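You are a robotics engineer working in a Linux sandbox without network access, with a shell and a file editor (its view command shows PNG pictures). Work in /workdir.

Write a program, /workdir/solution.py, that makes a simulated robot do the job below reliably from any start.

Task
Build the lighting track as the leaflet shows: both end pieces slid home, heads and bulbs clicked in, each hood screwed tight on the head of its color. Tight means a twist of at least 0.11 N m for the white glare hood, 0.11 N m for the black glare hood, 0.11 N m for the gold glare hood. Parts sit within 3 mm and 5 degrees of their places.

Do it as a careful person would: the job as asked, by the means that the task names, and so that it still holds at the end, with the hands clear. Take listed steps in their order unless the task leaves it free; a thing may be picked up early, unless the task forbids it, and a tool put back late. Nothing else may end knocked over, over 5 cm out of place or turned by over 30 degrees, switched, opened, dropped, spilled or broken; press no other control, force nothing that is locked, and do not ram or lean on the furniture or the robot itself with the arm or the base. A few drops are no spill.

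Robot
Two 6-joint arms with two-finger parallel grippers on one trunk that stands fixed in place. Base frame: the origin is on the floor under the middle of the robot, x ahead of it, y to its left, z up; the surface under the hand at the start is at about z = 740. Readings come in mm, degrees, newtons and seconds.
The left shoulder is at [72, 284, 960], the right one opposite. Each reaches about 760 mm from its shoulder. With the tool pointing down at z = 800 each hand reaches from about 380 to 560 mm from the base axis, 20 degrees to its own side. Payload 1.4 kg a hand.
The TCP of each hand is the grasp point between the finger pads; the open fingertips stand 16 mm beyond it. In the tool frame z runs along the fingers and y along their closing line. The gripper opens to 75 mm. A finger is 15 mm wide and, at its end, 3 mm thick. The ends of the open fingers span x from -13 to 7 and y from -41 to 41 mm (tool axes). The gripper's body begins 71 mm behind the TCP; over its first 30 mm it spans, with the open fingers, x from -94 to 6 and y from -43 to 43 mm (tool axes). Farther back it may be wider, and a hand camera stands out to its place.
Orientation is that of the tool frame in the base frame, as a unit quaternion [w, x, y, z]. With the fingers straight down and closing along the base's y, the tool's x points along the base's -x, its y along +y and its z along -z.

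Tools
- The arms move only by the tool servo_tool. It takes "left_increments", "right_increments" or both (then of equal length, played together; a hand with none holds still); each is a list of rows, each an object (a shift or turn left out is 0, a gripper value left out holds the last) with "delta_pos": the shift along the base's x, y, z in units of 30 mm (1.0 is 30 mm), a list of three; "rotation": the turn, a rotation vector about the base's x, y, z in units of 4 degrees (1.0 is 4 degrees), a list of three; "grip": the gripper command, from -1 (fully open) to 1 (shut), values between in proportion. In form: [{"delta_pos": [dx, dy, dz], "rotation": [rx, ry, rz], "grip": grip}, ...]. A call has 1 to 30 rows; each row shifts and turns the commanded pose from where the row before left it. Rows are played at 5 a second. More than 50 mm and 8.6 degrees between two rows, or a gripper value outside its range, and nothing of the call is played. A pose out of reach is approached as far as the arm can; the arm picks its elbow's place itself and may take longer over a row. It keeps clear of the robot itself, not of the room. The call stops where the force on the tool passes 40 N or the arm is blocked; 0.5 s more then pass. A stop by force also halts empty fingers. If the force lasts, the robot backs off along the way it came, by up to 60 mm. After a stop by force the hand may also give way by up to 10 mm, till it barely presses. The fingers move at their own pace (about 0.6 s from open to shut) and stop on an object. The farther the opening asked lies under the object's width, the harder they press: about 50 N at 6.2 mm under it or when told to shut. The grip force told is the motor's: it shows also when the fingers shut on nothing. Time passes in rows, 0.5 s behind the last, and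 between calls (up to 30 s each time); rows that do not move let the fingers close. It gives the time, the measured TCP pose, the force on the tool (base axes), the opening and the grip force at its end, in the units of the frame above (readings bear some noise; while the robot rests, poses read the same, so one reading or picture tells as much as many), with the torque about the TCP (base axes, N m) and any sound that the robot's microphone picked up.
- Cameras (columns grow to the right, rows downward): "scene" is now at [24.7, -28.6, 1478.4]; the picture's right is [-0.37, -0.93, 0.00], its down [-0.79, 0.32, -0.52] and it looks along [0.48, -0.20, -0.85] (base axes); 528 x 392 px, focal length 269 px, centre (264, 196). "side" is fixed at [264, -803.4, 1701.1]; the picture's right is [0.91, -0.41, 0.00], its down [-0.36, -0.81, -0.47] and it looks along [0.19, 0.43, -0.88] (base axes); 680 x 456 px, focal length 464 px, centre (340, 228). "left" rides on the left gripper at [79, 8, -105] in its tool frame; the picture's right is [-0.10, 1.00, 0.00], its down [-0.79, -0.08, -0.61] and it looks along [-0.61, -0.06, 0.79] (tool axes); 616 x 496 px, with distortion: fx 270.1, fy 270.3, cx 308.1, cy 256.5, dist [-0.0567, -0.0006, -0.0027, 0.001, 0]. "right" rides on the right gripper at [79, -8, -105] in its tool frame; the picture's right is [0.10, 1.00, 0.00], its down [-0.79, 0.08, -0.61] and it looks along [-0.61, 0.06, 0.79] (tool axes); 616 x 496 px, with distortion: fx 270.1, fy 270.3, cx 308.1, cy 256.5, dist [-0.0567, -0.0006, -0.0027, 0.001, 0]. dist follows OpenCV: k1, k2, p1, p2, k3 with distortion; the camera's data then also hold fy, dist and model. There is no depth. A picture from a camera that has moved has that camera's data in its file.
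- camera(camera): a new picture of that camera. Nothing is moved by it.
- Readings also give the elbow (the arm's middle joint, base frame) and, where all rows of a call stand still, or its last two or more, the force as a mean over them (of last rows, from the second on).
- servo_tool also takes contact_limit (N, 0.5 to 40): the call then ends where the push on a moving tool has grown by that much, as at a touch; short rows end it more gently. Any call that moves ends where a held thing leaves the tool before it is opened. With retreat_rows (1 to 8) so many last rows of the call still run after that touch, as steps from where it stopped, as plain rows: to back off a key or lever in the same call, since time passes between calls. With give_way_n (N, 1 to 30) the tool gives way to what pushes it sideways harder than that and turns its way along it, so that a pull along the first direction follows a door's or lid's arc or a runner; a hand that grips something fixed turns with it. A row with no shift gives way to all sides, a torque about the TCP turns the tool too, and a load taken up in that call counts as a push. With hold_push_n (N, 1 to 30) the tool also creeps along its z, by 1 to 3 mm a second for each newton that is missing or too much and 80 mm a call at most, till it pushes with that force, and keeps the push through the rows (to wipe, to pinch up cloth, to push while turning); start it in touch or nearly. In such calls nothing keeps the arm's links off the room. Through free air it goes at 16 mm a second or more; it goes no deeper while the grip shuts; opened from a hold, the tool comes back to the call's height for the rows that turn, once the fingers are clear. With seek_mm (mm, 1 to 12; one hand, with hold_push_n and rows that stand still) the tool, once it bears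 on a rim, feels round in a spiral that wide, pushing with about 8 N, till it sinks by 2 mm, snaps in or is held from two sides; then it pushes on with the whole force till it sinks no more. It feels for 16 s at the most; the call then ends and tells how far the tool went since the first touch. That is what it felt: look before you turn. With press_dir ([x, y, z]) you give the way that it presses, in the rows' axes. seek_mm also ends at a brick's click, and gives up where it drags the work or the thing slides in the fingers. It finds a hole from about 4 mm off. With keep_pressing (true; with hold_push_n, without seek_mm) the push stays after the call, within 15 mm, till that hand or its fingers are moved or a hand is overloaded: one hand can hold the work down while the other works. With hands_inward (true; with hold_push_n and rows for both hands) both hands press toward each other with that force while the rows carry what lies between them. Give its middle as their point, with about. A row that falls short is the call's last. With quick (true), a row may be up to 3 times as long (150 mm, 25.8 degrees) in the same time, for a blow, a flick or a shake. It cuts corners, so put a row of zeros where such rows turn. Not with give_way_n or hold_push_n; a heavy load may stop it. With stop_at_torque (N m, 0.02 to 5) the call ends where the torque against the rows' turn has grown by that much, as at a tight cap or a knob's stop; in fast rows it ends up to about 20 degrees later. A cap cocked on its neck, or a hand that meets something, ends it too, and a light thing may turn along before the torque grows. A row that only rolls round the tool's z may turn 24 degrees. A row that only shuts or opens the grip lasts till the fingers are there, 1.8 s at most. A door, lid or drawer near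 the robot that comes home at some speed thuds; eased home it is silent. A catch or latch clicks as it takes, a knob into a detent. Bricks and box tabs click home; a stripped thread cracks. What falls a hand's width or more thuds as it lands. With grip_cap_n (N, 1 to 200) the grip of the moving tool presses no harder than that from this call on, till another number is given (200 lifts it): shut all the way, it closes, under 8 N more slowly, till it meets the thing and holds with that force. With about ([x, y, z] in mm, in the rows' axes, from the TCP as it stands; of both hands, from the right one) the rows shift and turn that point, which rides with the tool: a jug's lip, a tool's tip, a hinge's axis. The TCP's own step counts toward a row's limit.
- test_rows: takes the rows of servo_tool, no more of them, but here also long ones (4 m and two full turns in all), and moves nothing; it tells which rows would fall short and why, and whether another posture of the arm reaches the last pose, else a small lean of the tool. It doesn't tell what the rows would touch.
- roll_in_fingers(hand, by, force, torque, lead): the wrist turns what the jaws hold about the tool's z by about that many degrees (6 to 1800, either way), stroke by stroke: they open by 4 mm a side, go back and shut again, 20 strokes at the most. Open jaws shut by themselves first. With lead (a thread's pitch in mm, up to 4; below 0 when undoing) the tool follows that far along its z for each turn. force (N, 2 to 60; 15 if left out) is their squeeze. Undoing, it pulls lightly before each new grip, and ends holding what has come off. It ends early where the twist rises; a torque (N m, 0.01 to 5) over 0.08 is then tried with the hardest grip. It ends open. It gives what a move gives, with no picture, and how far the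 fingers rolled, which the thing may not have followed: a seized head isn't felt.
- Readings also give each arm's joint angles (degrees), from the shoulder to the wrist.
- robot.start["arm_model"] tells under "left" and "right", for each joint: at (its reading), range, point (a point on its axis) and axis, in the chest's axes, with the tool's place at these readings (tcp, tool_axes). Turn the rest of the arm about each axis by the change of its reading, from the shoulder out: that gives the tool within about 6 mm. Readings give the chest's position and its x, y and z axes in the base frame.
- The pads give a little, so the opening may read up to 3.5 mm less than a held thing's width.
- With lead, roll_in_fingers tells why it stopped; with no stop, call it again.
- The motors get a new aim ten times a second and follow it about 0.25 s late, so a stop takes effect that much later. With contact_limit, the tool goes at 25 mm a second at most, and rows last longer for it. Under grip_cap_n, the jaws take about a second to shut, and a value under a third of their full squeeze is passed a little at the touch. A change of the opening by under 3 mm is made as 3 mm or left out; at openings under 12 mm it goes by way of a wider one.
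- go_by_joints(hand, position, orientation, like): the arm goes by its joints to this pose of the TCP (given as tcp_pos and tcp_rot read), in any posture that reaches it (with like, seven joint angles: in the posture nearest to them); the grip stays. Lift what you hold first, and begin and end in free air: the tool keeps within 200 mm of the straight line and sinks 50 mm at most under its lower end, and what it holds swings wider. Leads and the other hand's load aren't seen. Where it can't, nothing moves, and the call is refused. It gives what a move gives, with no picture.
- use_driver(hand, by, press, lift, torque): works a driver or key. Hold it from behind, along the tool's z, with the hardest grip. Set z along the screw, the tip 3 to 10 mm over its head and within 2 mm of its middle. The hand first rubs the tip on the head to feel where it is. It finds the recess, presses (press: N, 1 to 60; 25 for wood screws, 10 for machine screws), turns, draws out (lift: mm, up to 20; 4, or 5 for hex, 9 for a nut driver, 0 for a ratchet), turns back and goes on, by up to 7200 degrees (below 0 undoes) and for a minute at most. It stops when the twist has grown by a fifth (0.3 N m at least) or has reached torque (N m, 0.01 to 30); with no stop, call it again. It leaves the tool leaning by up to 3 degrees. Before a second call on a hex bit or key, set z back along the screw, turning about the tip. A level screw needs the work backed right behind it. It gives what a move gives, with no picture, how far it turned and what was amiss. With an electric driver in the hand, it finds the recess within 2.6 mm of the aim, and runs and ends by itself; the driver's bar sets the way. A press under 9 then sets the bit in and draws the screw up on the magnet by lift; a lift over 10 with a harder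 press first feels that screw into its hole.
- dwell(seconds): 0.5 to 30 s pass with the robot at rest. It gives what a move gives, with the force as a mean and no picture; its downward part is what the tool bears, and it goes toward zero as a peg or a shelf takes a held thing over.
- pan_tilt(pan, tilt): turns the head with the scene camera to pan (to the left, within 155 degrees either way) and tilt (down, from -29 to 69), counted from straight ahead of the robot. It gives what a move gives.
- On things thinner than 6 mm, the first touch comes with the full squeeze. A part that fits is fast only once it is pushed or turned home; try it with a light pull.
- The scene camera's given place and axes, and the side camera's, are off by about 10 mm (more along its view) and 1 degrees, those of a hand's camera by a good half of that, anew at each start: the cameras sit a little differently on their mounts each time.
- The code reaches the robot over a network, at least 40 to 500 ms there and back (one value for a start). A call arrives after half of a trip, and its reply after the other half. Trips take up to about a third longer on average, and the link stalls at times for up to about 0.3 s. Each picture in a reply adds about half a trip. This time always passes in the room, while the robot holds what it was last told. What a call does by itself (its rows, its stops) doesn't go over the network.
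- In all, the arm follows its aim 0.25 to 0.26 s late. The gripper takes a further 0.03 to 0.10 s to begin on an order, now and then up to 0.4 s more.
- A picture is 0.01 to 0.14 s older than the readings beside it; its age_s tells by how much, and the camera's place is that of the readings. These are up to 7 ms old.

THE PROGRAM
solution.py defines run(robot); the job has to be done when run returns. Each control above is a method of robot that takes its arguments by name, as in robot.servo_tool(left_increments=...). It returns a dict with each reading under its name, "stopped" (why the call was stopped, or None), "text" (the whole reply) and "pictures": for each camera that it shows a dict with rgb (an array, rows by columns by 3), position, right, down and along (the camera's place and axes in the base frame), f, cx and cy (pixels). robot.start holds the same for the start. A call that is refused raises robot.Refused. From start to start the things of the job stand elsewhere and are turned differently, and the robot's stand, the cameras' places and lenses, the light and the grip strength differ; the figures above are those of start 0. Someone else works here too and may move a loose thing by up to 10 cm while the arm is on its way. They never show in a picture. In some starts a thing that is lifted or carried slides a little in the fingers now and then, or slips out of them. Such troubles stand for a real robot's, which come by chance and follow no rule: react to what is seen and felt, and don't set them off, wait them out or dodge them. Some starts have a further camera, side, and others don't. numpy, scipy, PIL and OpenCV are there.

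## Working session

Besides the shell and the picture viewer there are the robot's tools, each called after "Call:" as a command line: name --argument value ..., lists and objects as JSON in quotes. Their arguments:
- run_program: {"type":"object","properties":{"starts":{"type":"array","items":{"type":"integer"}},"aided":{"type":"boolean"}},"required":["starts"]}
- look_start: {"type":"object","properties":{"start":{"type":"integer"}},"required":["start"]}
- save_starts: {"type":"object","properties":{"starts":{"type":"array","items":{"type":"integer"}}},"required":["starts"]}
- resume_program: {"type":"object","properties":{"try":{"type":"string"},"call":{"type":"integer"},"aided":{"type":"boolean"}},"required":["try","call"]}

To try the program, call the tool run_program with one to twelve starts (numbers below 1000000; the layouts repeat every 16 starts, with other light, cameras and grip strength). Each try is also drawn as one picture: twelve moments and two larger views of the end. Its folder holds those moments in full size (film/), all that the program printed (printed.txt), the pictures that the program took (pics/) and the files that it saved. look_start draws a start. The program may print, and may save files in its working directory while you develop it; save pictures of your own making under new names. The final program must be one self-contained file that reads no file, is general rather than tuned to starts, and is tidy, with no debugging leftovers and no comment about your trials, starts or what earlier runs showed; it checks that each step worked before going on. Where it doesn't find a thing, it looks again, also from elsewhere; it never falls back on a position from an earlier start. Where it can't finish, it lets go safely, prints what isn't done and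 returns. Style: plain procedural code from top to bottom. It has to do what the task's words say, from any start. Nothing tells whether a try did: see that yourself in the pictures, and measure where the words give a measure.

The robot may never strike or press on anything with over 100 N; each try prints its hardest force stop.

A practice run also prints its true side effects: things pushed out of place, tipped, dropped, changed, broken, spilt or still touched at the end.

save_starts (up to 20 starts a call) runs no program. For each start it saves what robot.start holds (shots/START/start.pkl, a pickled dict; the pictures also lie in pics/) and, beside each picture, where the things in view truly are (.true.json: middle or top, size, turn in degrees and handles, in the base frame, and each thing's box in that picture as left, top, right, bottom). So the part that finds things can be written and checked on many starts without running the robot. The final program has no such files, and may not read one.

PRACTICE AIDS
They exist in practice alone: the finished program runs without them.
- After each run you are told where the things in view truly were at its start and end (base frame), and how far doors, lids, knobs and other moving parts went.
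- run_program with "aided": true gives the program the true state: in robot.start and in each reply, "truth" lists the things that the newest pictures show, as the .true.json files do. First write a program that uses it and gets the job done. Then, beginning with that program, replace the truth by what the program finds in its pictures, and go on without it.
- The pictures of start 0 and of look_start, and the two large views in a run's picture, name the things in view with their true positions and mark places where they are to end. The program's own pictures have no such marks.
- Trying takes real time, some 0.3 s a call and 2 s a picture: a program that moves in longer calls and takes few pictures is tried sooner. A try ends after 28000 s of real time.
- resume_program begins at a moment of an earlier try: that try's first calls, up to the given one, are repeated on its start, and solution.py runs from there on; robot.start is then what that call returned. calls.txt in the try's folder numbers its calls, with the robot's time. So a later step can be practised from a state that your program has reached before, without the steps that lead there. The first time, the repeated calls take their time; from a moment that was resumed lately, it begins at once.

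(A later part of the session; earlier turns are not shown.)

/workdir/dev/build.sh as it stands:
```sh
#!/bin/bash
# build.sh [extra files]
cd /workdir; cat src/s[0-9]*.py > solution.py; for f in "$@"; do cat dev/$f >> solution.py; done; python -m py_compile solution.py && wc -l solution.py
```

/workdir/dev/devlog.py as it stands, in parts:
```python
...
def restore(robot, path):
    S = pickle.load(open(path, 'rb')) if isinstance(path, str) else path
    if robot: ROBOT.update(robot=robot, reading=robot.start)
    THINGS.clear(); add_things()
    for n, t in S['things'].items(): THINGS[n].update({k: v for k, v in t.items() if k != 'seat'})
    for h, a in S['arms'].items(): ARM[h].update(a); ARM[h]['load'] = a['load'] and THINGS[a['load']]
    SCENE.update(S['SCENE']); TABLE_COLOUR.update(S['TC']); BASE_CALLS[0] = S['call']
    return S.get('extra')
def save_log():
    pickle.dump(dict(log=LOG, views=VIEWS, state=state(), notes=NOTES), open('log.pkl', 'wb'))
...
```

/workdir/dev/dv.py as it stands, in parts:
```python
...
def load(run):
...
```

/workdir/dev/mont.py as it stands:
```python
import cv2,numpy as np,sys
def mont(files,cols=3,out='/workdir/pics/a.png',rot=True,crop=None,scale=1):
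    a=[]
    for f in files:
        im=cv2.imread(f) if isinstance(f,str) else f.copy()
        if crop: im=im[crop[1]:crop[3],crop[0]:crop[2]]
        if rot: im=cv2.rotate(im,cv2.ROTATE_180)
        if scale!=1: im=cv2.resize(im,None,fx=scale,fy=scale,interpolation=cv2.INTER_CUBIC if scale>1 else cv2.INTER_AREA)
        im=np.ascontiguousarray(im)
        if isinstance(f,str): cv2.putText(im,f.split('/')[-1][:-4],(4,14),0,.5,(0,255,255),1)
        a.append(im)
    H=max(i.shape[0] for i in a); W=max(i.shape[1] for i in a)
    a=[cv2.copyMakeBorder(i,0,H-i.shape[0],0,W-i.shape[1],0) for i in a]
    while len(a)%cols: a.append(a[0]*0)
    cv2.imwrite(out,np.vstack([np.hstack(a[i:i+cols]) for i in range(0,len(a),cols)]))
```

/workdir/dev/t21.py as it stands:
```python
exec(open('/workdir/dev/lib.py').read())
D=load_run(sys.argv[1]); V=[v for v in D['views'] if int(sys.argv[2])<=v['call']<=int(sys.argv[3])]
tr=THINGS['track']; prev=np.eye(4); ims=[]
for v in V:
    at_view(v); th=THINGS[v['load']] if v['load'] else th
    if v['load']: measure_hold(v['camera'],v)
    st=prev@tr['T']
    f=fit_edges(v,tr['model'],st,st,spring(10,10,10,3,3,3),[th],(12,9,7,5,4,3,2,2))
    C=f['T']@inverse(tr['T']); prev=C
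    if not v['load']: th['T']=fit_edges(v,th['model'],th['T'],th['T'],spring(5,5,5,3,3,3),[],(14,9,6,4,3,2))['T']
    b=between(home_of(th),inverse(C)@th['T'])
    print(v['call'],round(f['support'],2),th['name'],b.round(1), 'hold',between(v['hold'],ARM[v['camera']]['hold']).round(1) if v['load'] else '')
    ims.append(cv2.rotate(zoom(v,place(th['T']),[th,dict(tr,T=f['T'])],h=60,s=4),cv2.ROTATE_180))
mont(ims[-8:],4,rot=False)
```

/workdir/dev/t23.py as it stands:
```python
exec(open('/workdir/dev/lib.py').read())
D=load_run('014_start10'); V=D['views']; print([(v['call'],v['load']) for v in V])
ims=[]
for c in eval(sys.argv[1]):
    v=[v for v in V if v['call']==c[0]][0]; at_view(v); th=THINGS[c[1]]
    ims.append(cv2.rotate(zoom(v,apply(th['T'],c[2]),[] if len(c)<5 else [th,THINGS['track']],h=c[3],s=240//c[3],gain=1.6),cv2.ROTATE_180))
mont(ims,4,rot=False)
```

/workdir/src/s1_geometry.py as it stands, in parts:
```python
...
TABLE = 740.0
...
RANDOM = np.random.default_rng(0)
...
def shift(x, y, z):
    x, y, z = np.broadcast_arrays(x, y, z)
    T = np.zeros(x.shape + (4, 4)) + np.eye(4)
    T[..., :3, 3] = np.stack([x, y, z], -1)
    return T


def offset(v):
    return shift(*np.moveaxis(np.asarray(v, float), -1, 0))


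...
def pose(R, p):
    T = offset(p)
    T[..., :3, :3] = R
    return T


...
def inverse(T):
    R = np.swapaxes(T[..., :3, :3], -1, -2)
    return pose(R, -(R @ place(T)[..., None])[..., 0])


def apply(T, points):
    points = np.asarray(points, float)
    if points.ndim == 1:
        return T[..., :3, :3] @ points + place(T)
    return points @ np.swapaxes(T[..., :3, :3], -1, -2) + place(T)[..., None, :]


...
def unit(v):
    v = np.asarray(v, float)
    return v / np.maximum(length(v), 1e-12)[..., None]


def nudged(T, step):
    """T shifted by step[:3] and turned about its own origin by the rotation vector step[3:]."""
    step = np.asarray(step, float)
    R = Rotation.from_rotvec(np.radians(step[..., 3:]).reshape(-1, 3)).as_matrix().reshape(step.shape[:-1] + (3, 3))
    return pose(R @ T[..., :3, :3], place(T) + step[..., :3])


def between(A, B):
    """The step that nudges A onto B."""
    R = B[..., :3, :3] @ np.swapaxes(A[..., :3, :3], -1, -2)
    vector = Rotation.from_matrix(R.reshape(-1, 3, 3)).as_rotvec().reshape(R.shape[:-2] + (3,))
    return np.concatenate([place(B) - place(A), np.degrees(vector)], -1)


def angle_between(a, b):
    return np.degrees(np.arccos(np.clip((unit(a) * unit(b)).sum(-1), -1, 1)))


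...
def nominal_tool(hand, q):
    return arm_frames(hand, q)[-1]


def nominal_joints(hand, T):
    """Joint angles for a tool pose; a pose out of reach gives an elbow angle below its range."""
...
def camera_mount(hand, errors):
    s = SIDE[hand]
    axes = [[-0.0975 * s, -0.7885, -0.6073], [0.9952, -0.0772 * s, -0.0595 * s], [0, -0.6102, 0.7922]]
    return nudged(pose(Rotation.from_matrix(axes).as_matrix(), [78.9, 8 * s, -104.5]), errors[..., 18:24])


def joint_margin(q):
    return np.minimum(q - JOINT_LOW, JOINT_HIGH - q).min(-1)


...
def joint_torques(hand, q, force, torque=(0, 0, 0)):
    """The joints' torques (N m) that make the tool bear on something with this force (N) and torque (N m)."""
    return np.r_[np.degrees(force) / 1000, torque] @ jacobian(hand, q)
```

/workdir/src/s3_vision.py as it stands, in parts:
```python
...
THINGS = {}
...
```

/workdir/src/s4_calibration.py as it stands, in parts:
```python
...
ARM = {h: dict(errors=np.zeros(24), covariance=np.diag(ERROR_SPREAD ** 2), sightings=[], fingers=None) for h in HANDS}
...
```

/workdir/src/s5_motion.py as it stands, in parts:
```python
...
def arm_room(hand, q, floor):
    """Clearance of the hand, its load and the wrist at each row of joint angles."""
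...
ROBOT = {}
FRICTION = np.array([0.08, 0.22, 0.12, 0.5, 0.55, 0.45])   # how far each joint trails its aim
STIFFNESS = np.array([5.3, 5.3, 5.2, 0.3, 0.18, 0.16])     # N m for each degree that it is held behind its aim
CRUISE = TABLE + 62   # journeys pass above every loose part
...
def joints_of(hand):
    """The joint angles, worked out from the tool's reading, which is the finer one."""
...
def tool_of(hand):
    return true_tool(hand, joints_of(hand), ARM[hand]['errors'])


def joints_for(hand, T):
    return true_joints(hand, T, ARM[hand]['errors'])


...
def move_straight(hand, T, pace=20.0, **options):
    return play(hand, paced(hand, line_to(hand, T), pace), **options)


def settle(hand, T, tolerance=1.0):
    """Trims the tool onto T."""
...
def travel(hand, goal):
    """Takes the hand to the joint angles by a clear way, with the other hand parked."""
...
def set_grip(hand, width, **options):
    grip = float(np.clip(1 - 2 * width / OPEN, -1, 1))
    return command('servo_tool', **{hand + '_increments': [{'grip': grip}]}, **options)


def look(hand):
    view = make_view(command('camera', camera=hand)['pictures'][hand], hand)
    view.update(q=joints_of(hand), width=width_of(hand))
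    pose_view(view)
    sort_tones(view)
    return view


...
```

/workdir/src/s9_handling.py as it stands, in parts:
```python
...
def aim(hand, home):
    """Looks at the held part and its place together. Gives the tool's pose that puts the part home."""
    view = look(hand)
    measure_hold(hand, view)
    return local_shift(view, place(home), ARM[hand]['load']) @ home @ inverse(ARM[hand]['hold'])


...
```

View /workdir/pics/a.png

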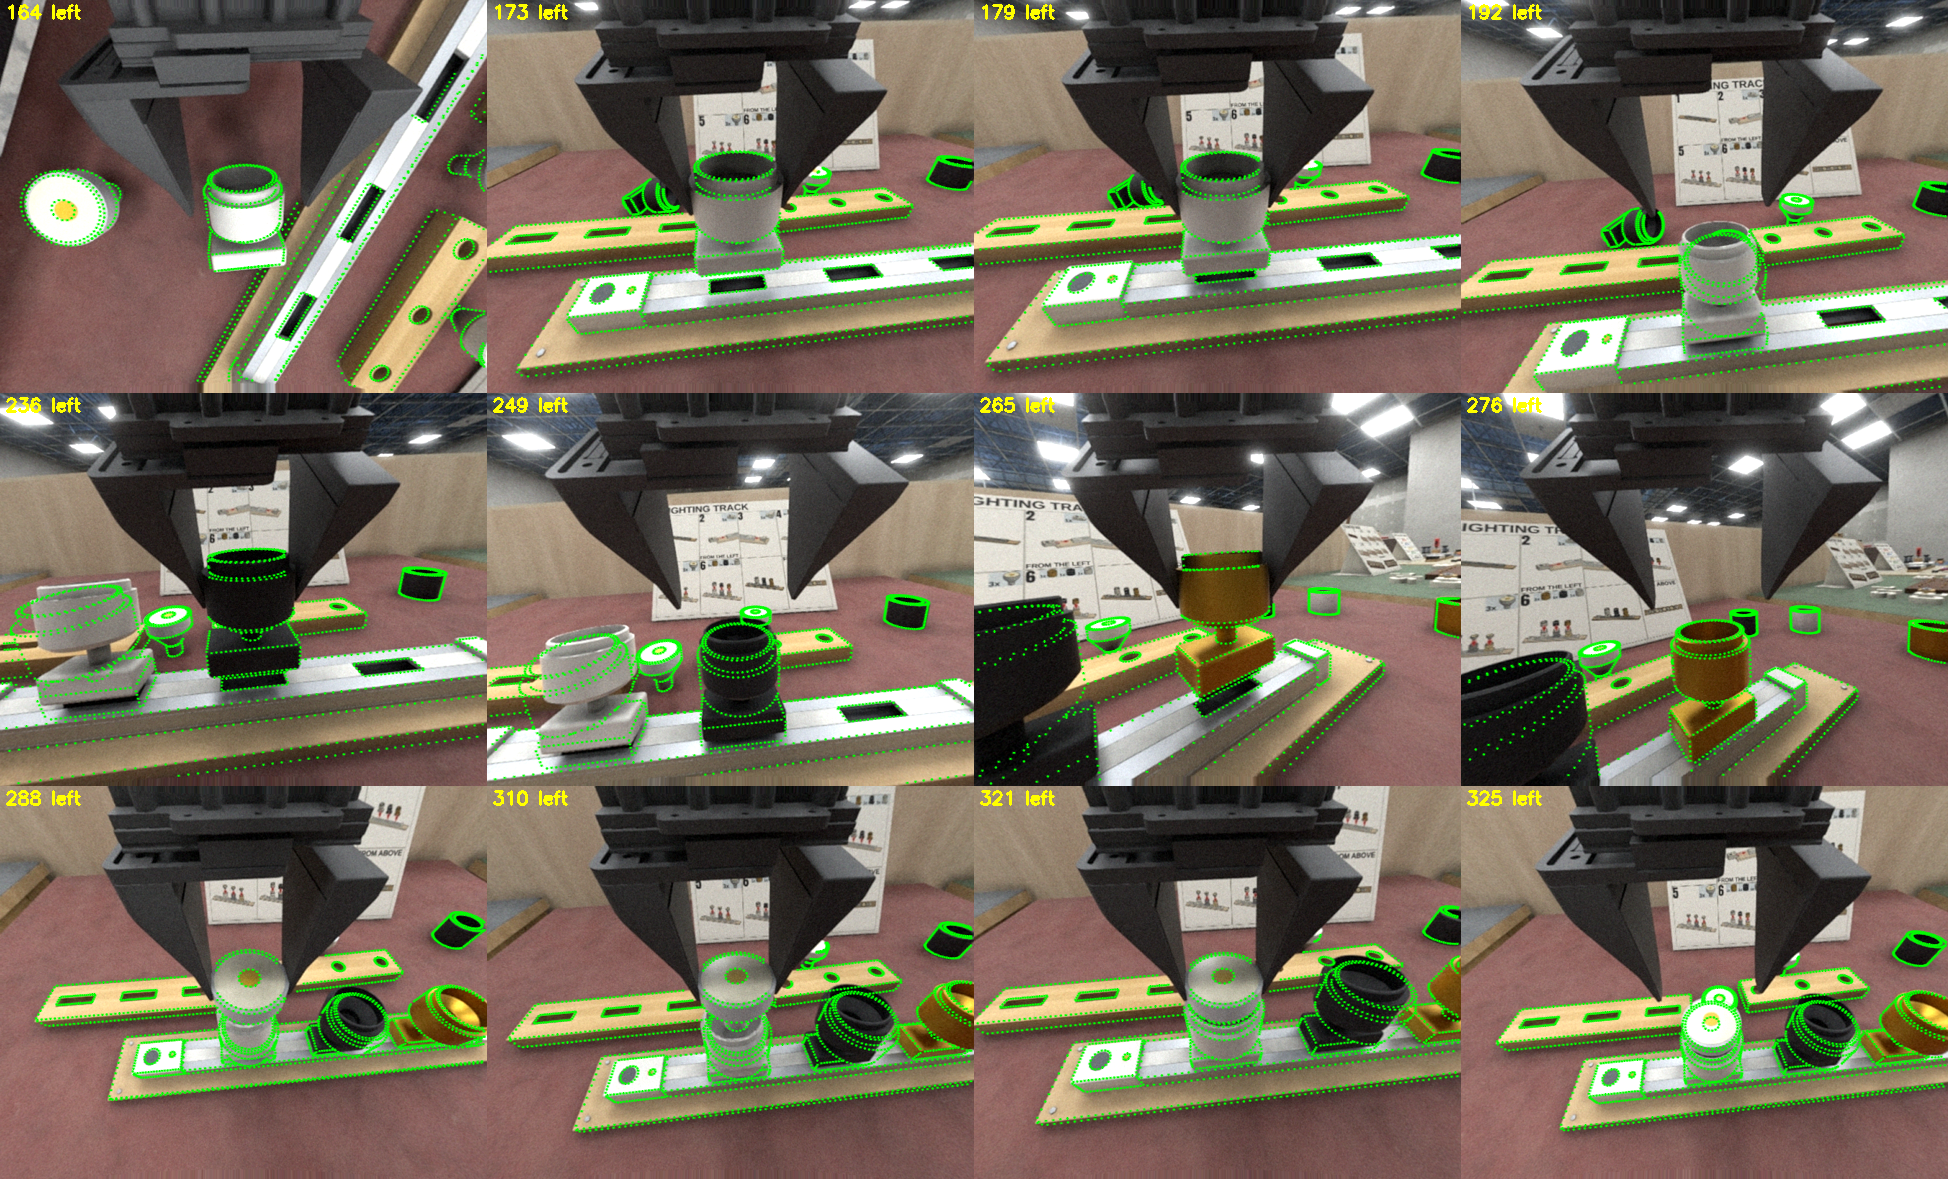

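```bash
cd /workdir; cat > dev/t22.py <<'EOF'
exec(open('/workdir/dev/lib.py').read())
from plot import *
np.set_printoptions(precision=2,suppress=True,linewidth=250)
L=[]
for run,n in (('008_start10',79),('010_start10',27),('011_start10',35),('014_start10',999)):
    L+=pickle.load(open(f'/workdir/runs/{run}/log.pkl','rb'))['log'][:n]
st=pickle.load(open('/workdir/shots/10/start.pkl','rb'))
h='left'; ROBOT['reading']=st; C=nominal_tool(h,joints_of(h)); R=[]
for i,(name,kw,r) in enumerate(L):
    if 'left_tcp_pos' not in r: continue
    for row in kw.get(h+'_increments',[]): C=nudged(C,np.r_[np.array(row.get('delta_pos',[0,0,0]))*30,np.array(row.get('rotation',[0,0,0]))*4])
    ROBOT['reading']=r; q=joints_of(h); a=nominal_joints(h,C)
    R.append(np.r_[i+1,a-q,-joint_torques(h,q,r['left_contact_force'],r['left_ft_torque'])])
R=np.array(R)
for j in range(6):
    x,y=R[:,1+j],R[:,7+j]; p=np.polyfit(x,y,1); print(j+1,p,'res',(y-np.polyval(p,x)).std().round(2),'range',x.min().round(1),x.max().round(1))
for r in R[abs(R[:,4])>2.2]: print(int(r[0]),r[1:7],r[7:])
EOF
python dev/t22.py; python dev/t23.py "[(236,'black head',[0,0,-42],60),(265,'gold head',[0,0,-42],60),(261,'gold head',[0,0,-42],60),(254,'gold head',[0,0,-40],60),(217,'black head',[0,0,-40],60),(197,'black head',[0,0,-40],60),(279,'white head',[0,0,30],60),(286,'bulb 1',[0,0,-10],60)]" >/dev/null
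```

```text
1 [2.67 0.26] res 0.71 range -0.9 1.3
2 [3.7  0.05] res 1.41 range -0.6 1.5
3 [1.68 0.11] res 1.67 range -1.5 1.1
4 [ 0.22 -0.04] res 0.78 range -10.4 10.9
5 [0.2 0. ] res 0.19 range -20.2 13.3
6 [0.1  0.01] res 0.1 range -1.5 1.3
95 [  0.46   0.63  -0.04   2.35 -10.54  -0.18] [ 1.76  3.4   1.98  0.51 -2.   -0.06]
97 [  0.69   0.62   0.27   2.57 -13.51  -0.11] [ 3.18  4.31  2.72  0.75 -2.8   0.07]
99 [  0.99   0.78   0.12   3.64 -16.97   0.28] [ 6.2   4.84  3.8   1.21 -3.9   0.29]
101 [  1.31   0.92   0.05   4.59 -20.18   0.76] [ 6.7   4.35  4.16  1.61 -4.1   0.32]
147 [-0.4   0.78  0.19  3.53  5.01 -0.97] [-1.88  2.87  0.92 -0.43  0.95 -0.28]
149 [-0.61  0.82  0.45  5.48  7.95 -0.95] [-2.55  4.13  2.52  0.42  1.35 -0.2 ]
151 [-0.76  0.7   0.93  6.62  9.88 -1.02] [-3.85  4.83  4.08  1.35  1.88 -0.23]
153 [-0.94  0.94  0.68  9.21 13.32 -1.31] [-5.36  5.2   4.76  1.78  2.56 -0.25]
185 [-0.04  1.54  0.5   3.25  0.51 -0.76] [ 0.24  7.4   5.72  1.06 -0.11 -0.03]
186 [-0.04  1.36  0.76  4.99  0.81 -0.83] [-0.04  6.89  5.37  1.02 -0.    0.01]
187 [-0.1   1.25  1.07  7.09  1.23 -0.77] [-0.13  7.18  6.06  1.52  0.27 -0.12]
188 [-0.16  1.42  0.58  9.5   1.25 -1.2 ] [-0.08  7.41  7.02  2.41  0.23 -0.11]
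189 [-0.08 -0.25  0.1   2.79  0.54 -1.  ] [-0.08 -2.41 -1.22  0.31  0.06 -0.07]
241 [-0.14  0.75  0.82  2.94 -0.31 -0.04] [ 0.23  4.89  3.82  0.98 -0.17  0.07]
242 [ 0.04  0.91  0.91  5.61 -0.51 -0.03] [ 0.45  5.36  4.23  1.22 -0.16  0.02]
243 [-0.01  0.71  0.76  8.25 -0.76 -0.11] [-0.21  3.57  4.41  2.07 -0.02 -0.08]
244 [-0.03  1.01  0.95  9.28 -0.95 -0.43] [ 0.39  6.5   6.04  2.26 -0.39  0.02]
245 [ 0.12  0.98  1.11 10.93 -1.15 -0.45] [-0.24  6.93  6.88  2.76 -0.07 -0.1 ]
260 [-0.1   0.05  0.72 -2.57 -0.08 -0.36] [-0.09  0.57  0.57  0.17  0.09 -0.03]
262 [-0.26  0.1   0.46 -2.28 -0.12  0.09] [ 0.32  0.37  0.59  0.25 -0.11  0.06]
267 [-0.35  0.07  0.6  -2.35 -0.83 -0.28] [-0.25  0.26  0.06 -0.03  0.07  0.02]
268 [-0.31  0.08  0.7  -2.45 -0.65 -0.19] [-0.19  0.62  0.51  0.17  0.1  -0.02]
270 [-0.27  0.65  0.49  3.22  0.1  -0.55] [-0.18  4.53  2.61  0.93  0.27 -0.09]
271 [-0.6   1.    0.91  5.71  0.19 -0.78] [ 0.33  5.47  3.73  1.54  0.12 -0.01]
272 [-0.52  0.63  1.05  8.29  0.49 -0.82] [-0.08  3.88  3.12  1.48  0.16 -0.05]
289 [-0.31 -0.27  0.78 -2.79 -0.95 -0.93] [ 0.17  1.74  1.49  0.15 -0.16 -0.03]
290 [-0.23  0.24  0.59 -4.28 -1.13 -0.87] [-0.13  3.36  2.35 -0.28 -0.06 -0.09]
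291 [-0.35  0.03  1.08 -5.95 -1.27 -0.13] [ 0.58  3.04  0.23 -2.14 -0.4   0.05]
292 [-0.35 -0.08  1.14 -7.26 -1.49 -0.8 ] [-0.27  4.33  2.58 -0.86 -0.05 -0.08]
293 [-0.23  0.58  0.45 -8.15 -1.52  0.01] [ 0.39  4.29  2.   -1.45 -0.4   0.05]
295 [-0.29  0.64  0.68 -9.49 -2.06 -1.15] [ 0.39  4.49  0.73 -2.86 -0.35 -0.05]
296 [ -0.16   0.68   0.9  -10.39  -2.34  -0.98] [ 0.11  5.57  1.58 -2.83 -0.31 -0.11]
297 [ -0.12   0.61   1.03 -10.12  -1.91   0.1 ] [ 0.69  5.43  1.68 -2.63 -0.51  0.08]
298 [-0.2  -0.03  0.45 -2.45 -0.56  0.03] [ 0.3   0.93 -0.08 -0.79 -0.18  0.02]
305 [-0.26 -0.65  1.02 -2.53 -1.18 -0.86] [-0.08  1.49  2.2   0.92 -0.07 -0.04]
306 [-0.37 -0.07  0.47 -2.98 -1.75 -0.8 ] [ 0.32  1.41  0.78 -0.36 -0.28 -0.02]
```

View /workdir/pics/a.png

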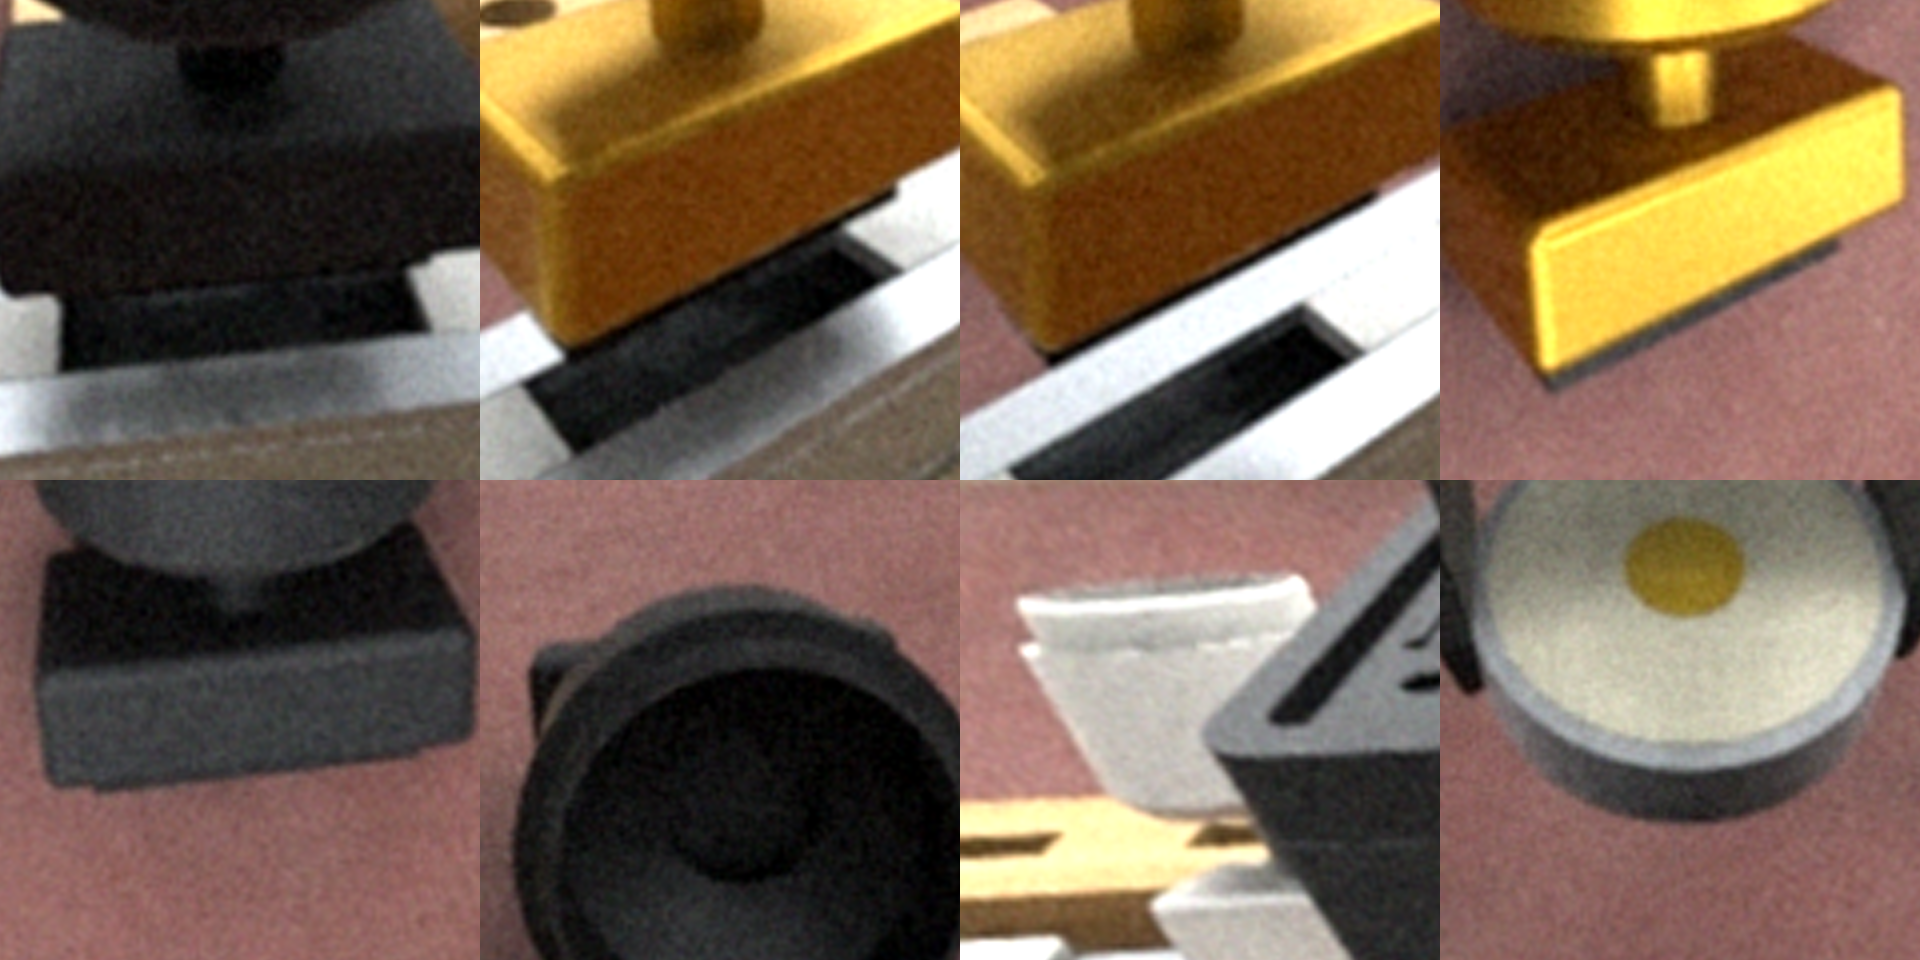

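```bash
cd /workdir; python - <<'EOF'
import pickle
D=pickle.load(open('/workdir/runs/014_start10/log.pkl','rb'))
print([(i+142,l[2]['heard']) for i,l in enumerate(D['log']) if l[2].get('heard')])
p='/workdir/src/s5_motion.py'; s=open(p).read()
s=s.replace("np.array([5.3, 5.3, 5.2, 0.3, 0.18, 0.16])     #","np.array([5.3, 5.3, 5.2, 0.245, 0.195, 0.17])   #")
open(p,'w').write(s)
EOF
cat > dev/e8.py <<'EOF'
def turned_about(point, rotation):
    return nudged(offset(point), np.r_[0, 0, 0, rotation]) @ offset(np.negative(point))
def head_path(home, sx=1, sy=1):
    corner = np.array([25 * sx, 5.85 * sy, -44.5])
    stages = [(7, 7, 4, 2.5, 15), (7, 7, 4, 2.5, 8), (7, 5, 4, -2.2, 7), (7, 0, 3, -1, 4), (6, 0, -2.5, 0, 4), (0, 0, -2, 0, 3), (0, 0, 0, 0, 1.5)]
    return [home @ shift(-sx * dx, -sy * dy, z) @ turned_about(corner, [-sy * b, sx * a, 0]) @ inverse(home) for a, b, dx, dy, z in stages]
def run(robot):
    X = restore(robot, '/workdir/runs/014_start10/ck_whitehead.pkl'); hand, tool, home = X['hand'], X['tool'], X['home']
    try:
        th = THINGS['white head']
        for k, (ex, ey) in enumerate([(0, 0), (1.3, 1), (-1.3, 1), (1.3, -1), (-1.3, -1), (0, 0), (2, 0), (-2, 0)]):
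            sx, sy = ((1, 1), (-1, 1), (1, -1), (-1, -1))[k % 4]
            path = [shift(ex, ey, 0) @ P @ tool for P in head_path(home, sx, sy)]
            move_straight(hand, path[0], 5); settle(hand, path[0])
            out = []
            for T in path[1:]:
                r = move_straight(hand, T, 4); m = between(T, tool_of(hand)); out.append(f'{m[0]:.1f},{m[1]:.1f},{m[2]:.1f}|{r[hand + "_contact_force"][2]:.0f}{r["heard"]}')
            print(ex, ey, sx, sy, ' '.join(out), 'z', between(tool, tool_of(hand))[2].round(1)); look(hand)
            move_straight(hand, shift(0, 0, 19) @ tool, 5); h0 = ARM[hand]['hold']; tool = aim(hand, home); print('    hold', between(h0, ARM[hand]['hold']))
    finally:
        save_log()
EOF
dev/build.sh devlog.py e8.py
```

```text
[(272, 'snap'), (320, 'snap')]
1746 solution.py
```

Call:
resume_program --try "014_start10" --call 180 --aided true

```text
start 10: the program ran to its end; ended at 625 s after 97 calls; force stops 0; side effects: tk head0 is still touched; picture: runs/015_start10/film.png
truly, at the start (base frame, mm): power feed middle [220.0, 436.0, 753.0], turned 8.0 degrees; end cap middle [356.0, -64.0, 753.0], turned -49.0 degrees; white track head middle [330.0, 218.0, 766.0], turned -150.0 degrees; black track head middle [595.0, 501.0, 766.0], turned -21.0 degrees; gold track head middle [353.0, 705.0, 766.0], turned -137.0 degrees; spot bulb middle [597.0, 220.0, 765.0], turned -138.0 degrees; spot bulb middle [502.0, 358.0, 765.0], turned -91.0 degrees; spot bulb middle [213.0, 185.0, 765.0], turned -154.0 degrees; white glare hood middle [532.0, -187.0, 763.0], turned 55.0 degrees; black glare hood middle [607.0, -69.0, 763.0], turned 66.0 degrees; gold glare hood middle [342.0, -214.0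, 763.0], turned 120.0 degrees; bulb block middle [540.0, 206.0, 751.0], turned -87.0 degrees; head block middle [511.0, 540.0, 751.0], turned -90.0 degrees
truly, at the end (base frame, mm): power feed middle [411.0, 480.0, 765.0], turned -90.0 degrees; end cap middle [412.0, 77.0, 765.0], turned -90.0 degrees; white track head middle [405.0, 380.0, 827.0], turned 93.0 degrees; black track head middle [595.0, 501.0, 766.0], turned -21.0 degrees; gold track head middle [353.0, 705.0, 766.0], turned -137.0 degrees; spot bulb middle [597.0, 220.0, 765.0], turned -138.0 degrees; spot bulb middle [502.0, 358.0, 765.0], turned -91.0 degrees; spot bulb middle [213.0, 185.0, 765.0], turned -154.0 degrees; white glare hood middle [532.0, -187.0, 763.0], turned 55.0 degrees; black glare hood middle [607.0, -69.0, 763.0], turned 66.0 degrees; gold glare hood middle [342.0, -214.0, 763.0], turned 120.0 degrees; head block middle [511.0, 540.0, 751.0], turned -90.0 degrees; bulb block middle [540.0, 206.0, 751.0], turned -87.0 degrees; leaflet middle [788.0, 223.0, 873.0], turned -92.0 degrees
0 0 1 1 -0.8,0.5,-0.7|3 1.3,-0.7,0.5|-2 0.5,-0.3,0.8|-0 -0.4,-1.9,0.3|4 0.4,-1.9,0.8|7 -0.3,0.2,1.4|10 z 2.9
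    hold [ 0.1 -0.   0.1  0.   0.1  0. ]
1.3 1 -1 1 -0.0,-0.0,-0.2|2 2.8,-0.3,0.9|-0 1.9,0.1,4.0|8 2.0,3.5,3.5|17 4.8,2.6,3.3|24 4.1,0.8,2.4|25 z 3.9
    hold [ 1.1 -0.2 -1.1  0.4  2.3 -0.2]
-1.3 1 1 -1 0.7,-0.5,0.5|1 -2.5,-0.0,1.5|4 0.0,0.9,-0.2|2 0.8,-1.3,0.2|-1 0.7,-0.4,1.5|5 0.6,1.3,1.4|11 z 2.9
    hold [-0.   0.  -0.1  0.1  0.3  0.2]
1.3 -1 -1 -1 -2.1,0.1,-0.1|7 -4.7,-0.5,1.2|8 -0.2,0.3,-1.2|4 0.5,4.2,-0.7|-0 0.0,2.6,0.8|5 0.3,0.6,1.2|11 z 2.7
    hold [ 0.4 -0.  -0.3  0.   1.2 -0.1]
-1.3 -1 1 1 -0.2,0.6,0.5|0 2.4,0.9,-0.4|-0 1.0,-0.2,0.2|-0 -0.3,-2.3,-0.1|1 1.2,-1.9,4.6|14 9.9,-0.2,5.0|16 z 6.5
    hold [ 1.1  0.  -0.6  0.4  0.4 -0.4]
0 0 -1 1 1.4,-0.7,0.7|6 4.1,1.5,1.7|2 3.3,0.7,3.8|6 3.0,3.8,3.5|10 6.0,3.5,3.3|16 7.6,1.9,3.3|18 z 4.8
    hold [0.5 0.3 0.  0.3 1.7 0.9]
2 0 1 -1 0.8,0.1,-0.1|1 -0.0,0.2,-0.3|-2 1.0,0.1,2.5|7 1.8,-2.6,2.4|9 3.0,-2.3,3.2|14 7.8,-0.3,3.2|10 z 4.7
    hold [ 0.5  0.1 -2.  -0.1 -1.4 -1.2]
-2 0 -1 -1 0.7,-0.6,-0.1|-0 0.2,-0.7,-0.5|-3 -1.2,0.5,0.0|-3 0.0,0.3,0.4|-4 -0.1,0.1,0.4|-1 -1.6,-1.1,-0.0|3 z 1.5
    hold [ 0.3 -0.4 -0.7  0.5  0.3 -0.1]
```

```bash
cd /workdir; python dev/t21.py 015_start10 0 999 | cut -c1-110
```

```text
189 0.78 white head [-0.2 -0.2  4.   0.1 -0.   0.4] hold [-0.  -0.1  0.1 -0.2 -0.  -0.4]
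191 0.82 white head [ 0.4  1.3 16.1  0.5 -0.3 -0. ] hold [ 0.1 -0.   0.1  0.   0.1  0. ]
201 0.5 white head [ 1.4  1.9  1.3  0.5 -4.   0.4] hold [ 1.2 -0.2 -1.2  0.5  2.4 -0.1]
203 0.8 white head [-7.  -5.1 11.  -1.5  3.3 -1. ] hold [ 1.1 -0.2 -1.1  0.4  2.3 -0.2]
213 0.81 white head [-0.1 -0.1  4.4  0.2 -0.4 -0.3] hold [-0.1  0.   0.1  0.   0.3 -0. ]
215 0.83 white head [ 1.6  0.4 16.7  0.5  0.4 -0.5] hold [-0.   0.  -0.1  0.1  0.3  0.2]
225 0.81 white head [1.  0.6 4.3 0.1 0.8 0.9] hold [ 0.4 -0.  -0.3 -0.1  1.2 -0.3]
227 0.83 white head [ 3.9 -4.4 16.7 -1.2  0.6 -0.5] hold [ 0.4 -0.  -0.3  0.   1.2 -0.1]
237 0.32 white head [ 8.7 -2.   7.5 -0.6  1.9  0.1] hold [ 1.3  0.  -0.6  0.3  1.3 -0.3]
239 0.77 white head [-11.2   4.1  11.    1.4   2.9   0.7] hold [ 1.1  0.  -0.6  0.4  0.4 -0.4]
249 0.41 white head [ 9.9  1.4  6.2  1.2  1.9 -0.2] hold [ 0.4  0.4 -0.2  0.   1.3  1. ]
251 0.79 white head [-24.4  -7.9   5.5  -1.9   6.7  -1.5] hold [0.5 0.3 0.  0.3 1.7 0.9]
262 0.8 white head [10.5 -1.6  8.3 -1.1 -3.8  0.2] hold [ 0.7  0.1 -2.3  0.1 -1.1 -0.9]
264 0.73 white head [-10.2   6.1  15.4   1.6   0.5   1.9] hold [ 0.5  0.1 -2.  -0.1 -1.4 -1.2]
275 0.75 white head [-4.4 -1.   2.8 -0.9 -0.1 -0.1] hold [ 0.5 -0.  -1.   0.8 -0.4 -0.1]
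277 0.72 white head [ 0.2  0.3 19.1 -0.5  0.1 -0.2] hold [ 0.3 -0.4 -0.7  0.5  0.3 -0.1]
```

View /workdir/pics/a.png

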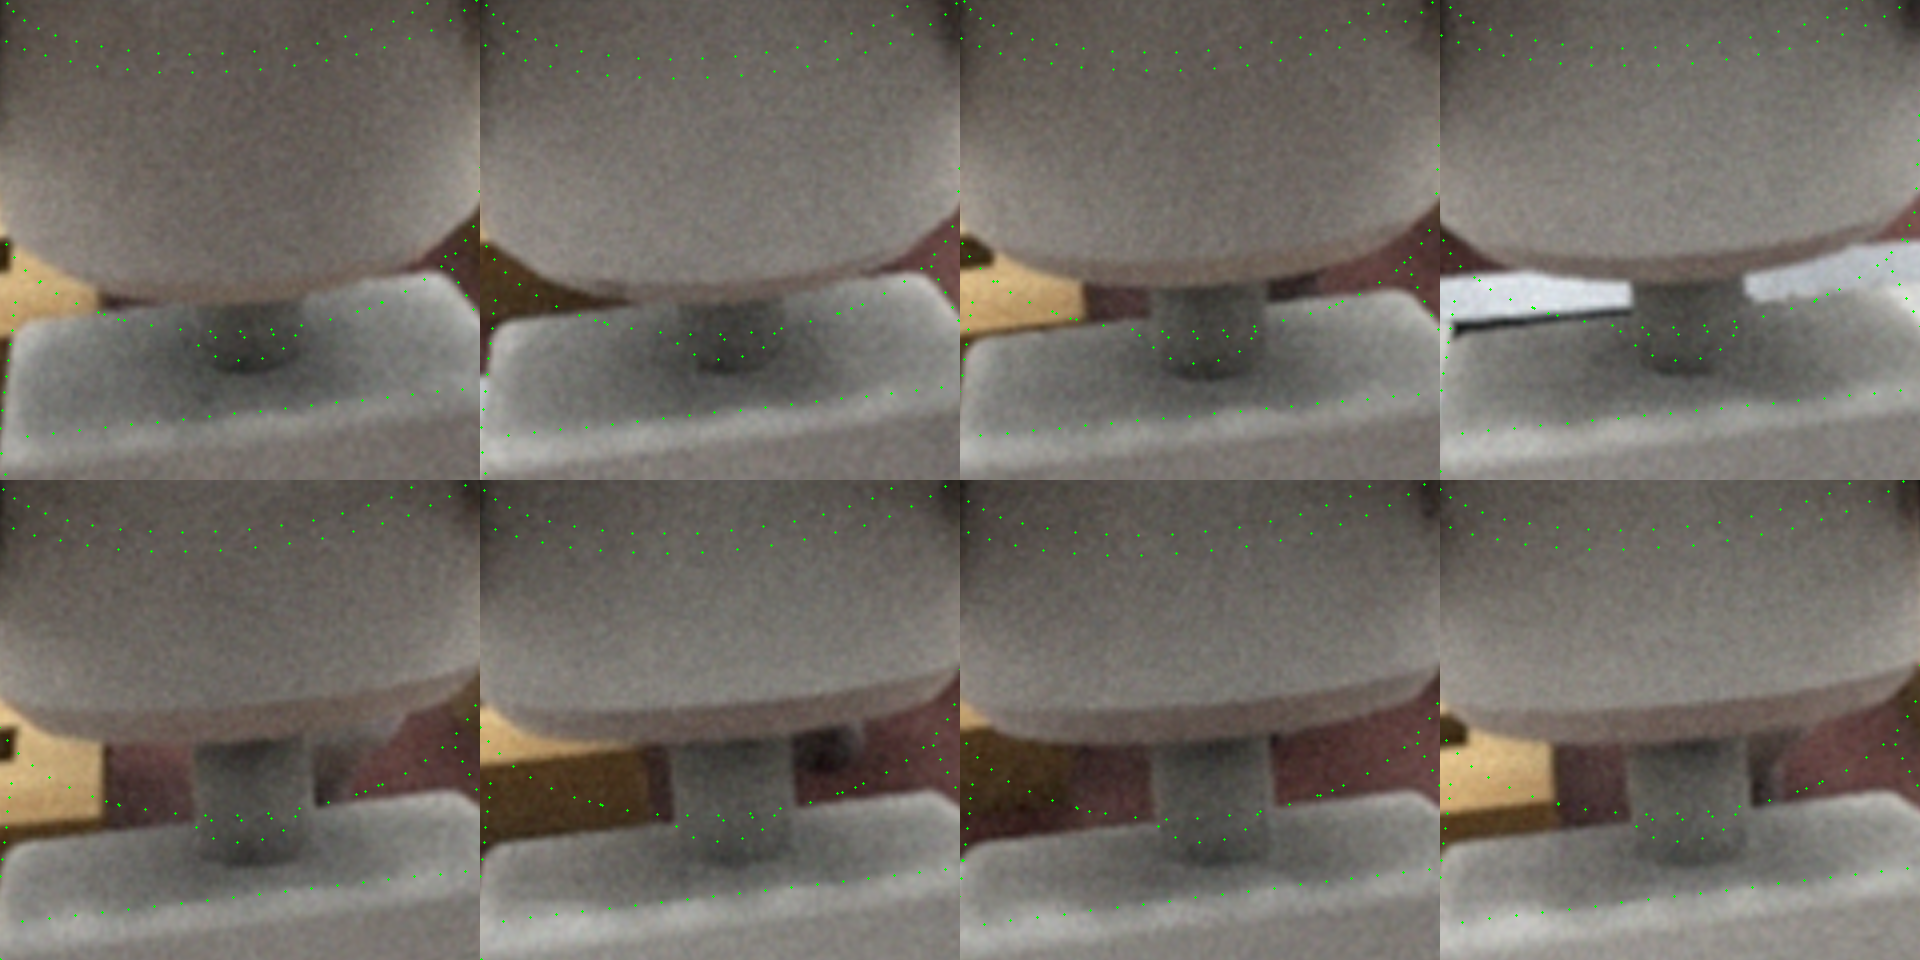

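```bash
cd /workdir; cat > dev/t22.py <<'EOF'
exec(open('/workdir/dev/lib.py').read())
np.set_printoptions(precision=2,suppress=True,linewidth=250)
L=[]
for run,n in eval(sys.argv[3]):
    L+=pickle.load(open(f'/workdir/runs/{run}_start10/log.pkl','rb'))['log'][:n]
st=pickle.load(open('/workdir/shots/10/start.pkl','rb'))
h='left'; ROBOT['reading']=st; C=nominal_tool(h,joints_of(h)); qp=joints_of(h); ap=qp
for i,(name,kw,r) in enumerate(L):
    if name!='servo_tool' or h+'_increments' not in kw: continue
    for row in kw[h+'_increments']: C=nudged(C,np.r_[np.array(row.get('delta_pos',[0,0,0]))*30,np.array(row.get('rotation',[0,0,0]))*4])
    ROBOT['reading']=r; q=joints_of(h); a=nominal_joints(h,C)
    if int(sys.argv[1])<=i+1<=int(sys.argv[2]): print(i+1,len(kw[h+'_increments']),'dq',(q-qp).round(2),'lag',(a-q).round(2))
    qp,ap=q,a
EOF
python dev/t22.py 171 222 "(('008',79),('010',27),('011',35),('014',39),('015',999))"; python -c "
import pickle;print(pickle.load(open('/workdir/runs/014_start10/ck_whitehead.pkl','rb'))['extra']['home'].round(2))"
```

```text
171 30 dq [  15.49  -10.24  -45.68   33.97   42.6  -103.33] lag [ 0.03  0.3  -0.07 -1.01  0.41 -1.52]
172 5 dq [  0.05   3.46   8.07 -12.15   0.25  -0.56] lag [-0.01  0.22  0.06 -0.95  0.16 -0.68]
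174 7 dq [ 0.26  1.29  3.98 -6.39  0.18  0.51] lag [-0.01  0.36  0.1  -1.22  0.49  0.24]
175 5 dq [ 0.03 -0.04  0.51 -0.79 -0.11  0.3 ] lag [-0.2  -0.04 -0.33 -0.7  -0.5  -0.  ]
176 5 dq [-0.12 -0.3  -0.55  0.29  0.45 -0.07] lag [-0.24 -0.02 -0.23  0.    0.14 -0.85]
177 5 dq [-0.23  0.03  0.26  0.16 -0.52 -0.37] lag [-0.06  0.33 -0.25  0.09 -0.44 -0.65]
178 5 dq [ 0.15 -0.03 -0.33  0.42  0.28 -0.03] lag [-0.02  0.1  -0.17 -0.27  0.39  0.27]
181 16 dq [ -6.01  -3.26   7.1   -8.22 -10.38  -1.79] lag [-0.27 -0.11 -0.03 -1.05 -1.23 -0.91]
182 5 dq [-0.29  0.02 -0.11  0.1  -1.01 -0.26] lag [-0.13 -0.18  0.15 -1.25 -0.98 -0.94]
183 6 dq [-0.03  0.98  0.94 -1.78  0.07 -0.32] lag [ 0.07  0.13  0.18 -1.4   0.05 -0.67]
184 7 dq [ 0.45  0.5  -1.19  1.76  0.6   0.14] lag [ 0.02  0.43 -0.43  0.42  0.3  -0.16]
185 12 dq [ 1.22  4.87 -7.32  7.53  2.14 -0.3 ] lag [-0.06  0.59 -0.5   0.55  0.29 -0.69]
186 6 dq [-0.32  0.48 -0.54  0.43  0.12 -0.15] lag [-0.04  0.5  -0.29 -0.92  1.01 -1.04]
187 14 dq [ 4.53 -1.43  2.49 -3.03  7.24  1.66] lag [-0.06 -0.01  0.39 -1.86  1.5  -0.15]
188 6 dq [ 0.26 -0.33  0.79 -0.95  0.78  0.47] lag [ 0.02  0.21  0.52 -2.24  1.36 -0.24]
190 8 dq [ 0.12 -1.75 -1.22  2.45  0.25 -0.14] lag [-0.28 -0.22 -0.3   0.04 -0.01 -0.98]
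192 15 dq [  3.22  -6.54  10.49 -11.95   6.61   0.42] lag [-0.01 -0.17  0.05 -1.21  0.37 -0.01]
193 5 dq [ 0.07 -0.02 -0.04  0.02 -0.48 -0.03] lag [ 0.06 -0.19  0.14 -1.31 -0.25  0.26]
194 5 dq [ 0.23 -0.11  0.09  0.07 -0.03  0.47] lag [-0.09 -0.09  0.13 -1.49 -0.42  0.04]
195 6 dq [-0.17  1.19  0.72 -1.9  -0.2  -0.11] lag [-0.09  0.17  0.23 -1.59 -0.42 -0.75]
196 7 dq [ 0.29  0.61 -1.18  1.47  0.45 -0.06] lag [-0.07  0.35 -0.33  0.59  0.71 -0.78]
197 13 dq [ 0.99  4.5  -7.47  8.22  1.68  0.8 ] lag [-0.08  0.9  -0.13  0.5   0.47  0.  ]
198 6 dq [ 0.2   0.52 -0.55  0.4   0.11  0.06] lag [-0.03  1.1   0.15  0.38 -1.53  0.57]
199 15 dq [-4.61  1.8  -1.79  0.93 -7.86 -1.14] lag [-0.15  1.14  0.64  0.75 -2.05 -0.52]
200 6 dq [-0.3   0.23  0.34 -0.46 -0.57 -0.18] lag [-0.23  1.24  1.05  0.1  -2.17 -0.72]
202 8 dq [ 0.1  -1.63 -0.11  3.93 -1.46 -0.63] lag [-0.13 -0.08 -0.13  1.15 -0.79 -0.16]
204 12 dq [-3.15  5.21 -9.19  9.96 -5.39 -0.31] lag [-0.27  0.49 -0.41  0.24 -1.05 -0.89]
205 6 dq [-0.23  0.28 -0.48 -0.15  0.05 -0.31] lag [-0.1   0.24 -0.24 -0.59 -0.   -0.66]
206 6 dq [ 0.18 -0.04 -0.03 -0.41  0.52  0.03] lag [-0.11 -0.16  0.04 -0.89  0.25  0.21]
207 6 dq [ 0.01  0.46  1.04 -1.97  0.02  0.05] lag [-0.13  0.36  0.01 -0.74  0.48  0.35]
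208 7 dq [-0.37 -1.06  1.76 -1.96 -0.4   0.53] lag [-0.09  0.19  0.15 -1.75 -0.58  0.11]
209 12 dq [-1.37 -3.77  7.88 -9.31 -1.85 -0.38] lag [-0.07 -0.01  0.15 -1.73 -0.63 -0.75]
210 6 dq [-0.16 -0.31  0.5  -0.69  0.18 -0.49] lag [-0.16  0.14 -0.16 -1.27  1.02 -1.21]
211 14 dq [ 4.41 -1.68  2.78 -3.23  7.18  0.74] lag [ 0.01  0.43 -0.13 -1.6   1.6  -0.11]
212 6 dq [ 0.43  0.14  0.23 -0.43  0.93  0.43] lag [ 0.06  0.84 -0.08 -1.58  1.4   0.14]
214 8 dq [ 0.33 -1.24 -2.32  3.8   0.17  0.16] lag [ 0.01 -0.14 -0.17 -0.11  0.24  0.48]
216 15 dq [ 5.38  4.25 -7.09  7.82 10.31  2.17] lag [ 0.12  0.58 -0.52  0.25  0.73  0.41]
217 5 dq [ 0.17  0.22 -0.13  0.06 -0.01  0.3 ] lag [ 0.02  0.62 -0.76  0.56 -0.36  0.18]
218 5 dq [-0.1   0.43 -0.76  0.87 -0.67 -0.06] lag [-0.04  0.24 -0.24 -0.01 -0.31 -0.66]
219 6 dq [-0.05  0.47  1.12 -1.38  0.07 -0.29] lag [ 0.02  0.55 -0.04 -1.21  0.72 -0.55]
220 8 dq [ 0.01 -1.14  1.76 -2.02 -0.16 -0.02] lag [-0.11  0.41  0.31 -3.01 -0.6  -0.5 ]
221 13 dq [ -0.37  -3.91   8.56 -10.88  -0.78  -0.32] lag [-0.32  0.33  0.07 -2.8  -1.16 -0.61]
222 7 dq [-0.29 -0.12  0.06  0.02 -0.65  0.12] lag [-0.02  0.11 -0.02 -1.64 -1.77  0.89]
[[ -0.    -1.    -0.   423.84]
 [  1.    -0.     0.   375.38]
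 [ -0.    -0.     1.   806.  ]
 [  0.     0.     0.     1.  ]]
```

```bash
cd /workdir; cat >> dev/devlog.py <<'EOF'
def look_at(hand, point, direction, dist):
    n = 30000; d = unit(unit(direction) + RANDOM.normal(0, .25, (n, 3))); r = dist * RANDOM.uniform(.9, 1.8, n); eye = point + d * r[:, None]
    z = unit(-d + RANDOM.normal(0, .35, (n, 3))); x = unit(np.cross(z, RANDOM.normal(0, 1, (n, 3))))
    cams = pose(np.stack([x, np.cross(z, x), z], -1), eye); tools = cams @ inverse(camera_mount(hand, ARM[hand]['errors']))
    q = joints_for(hand, tools); loc = apply(inverse(cams), point)
    ok = np.nonzero((joint_margin(q) > 4) & (abs(loc[:, 0] / loc[:, 2]) < .7) & (loc[:, 1] / loc[:, 2] > -.7) & (loc[:, 1] / loc[:, 2] < -.05) & (loc[:, 2] > 0))[0]
    ok = ok[arm_room(hand, q[ok], TABLE) > 12]
    i = ok[np.argmin(angle_between(d[ok], direction) / 15 + r[ok] / dist * 2)]
    travel(hand, q[i]); return look(hand)
EOF
cat > dev/e9.py <<'EOF'
def run(robot):
    restore(robot, '/workdir/runs/011_start10/ck_end.pkl'); hand = 'left'
    try:
        set_grip(hand, 75); T = THINGS['gold head']['T']
        for d in ([0, 1, -.3], [0, .5, -1], [1, .4, -.3], [-1, .4, -.3]): look_at(hand, apply(T, [0, 0, -42]), T[:3, :3] @ d, 75)
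        T = THINGS['white head']['T']
        for d in ([0, .2, 1], [0, 1, .4]): look_at(hand, apply(T, [0, 0, 35]), T[:3, :3] @ d, 90)
        look_at(hand, apply(THINGS['track']['T'], [0, 0, 32]), [-.2, .1, 1], 80)
        look_at(hand, apply(THINGS['bulb 1']['T'], [0, 0, -15]), [1, .3, .4], 85)
        look_at(hand, apply(THINGS['gold hood']['T'], [0, 0, 0]), [0, .3, 1], 95)
    finally:
        save_log()
EOF
dev/build.sh devlog.py e9.py
```

```text
1746 solution.py
```

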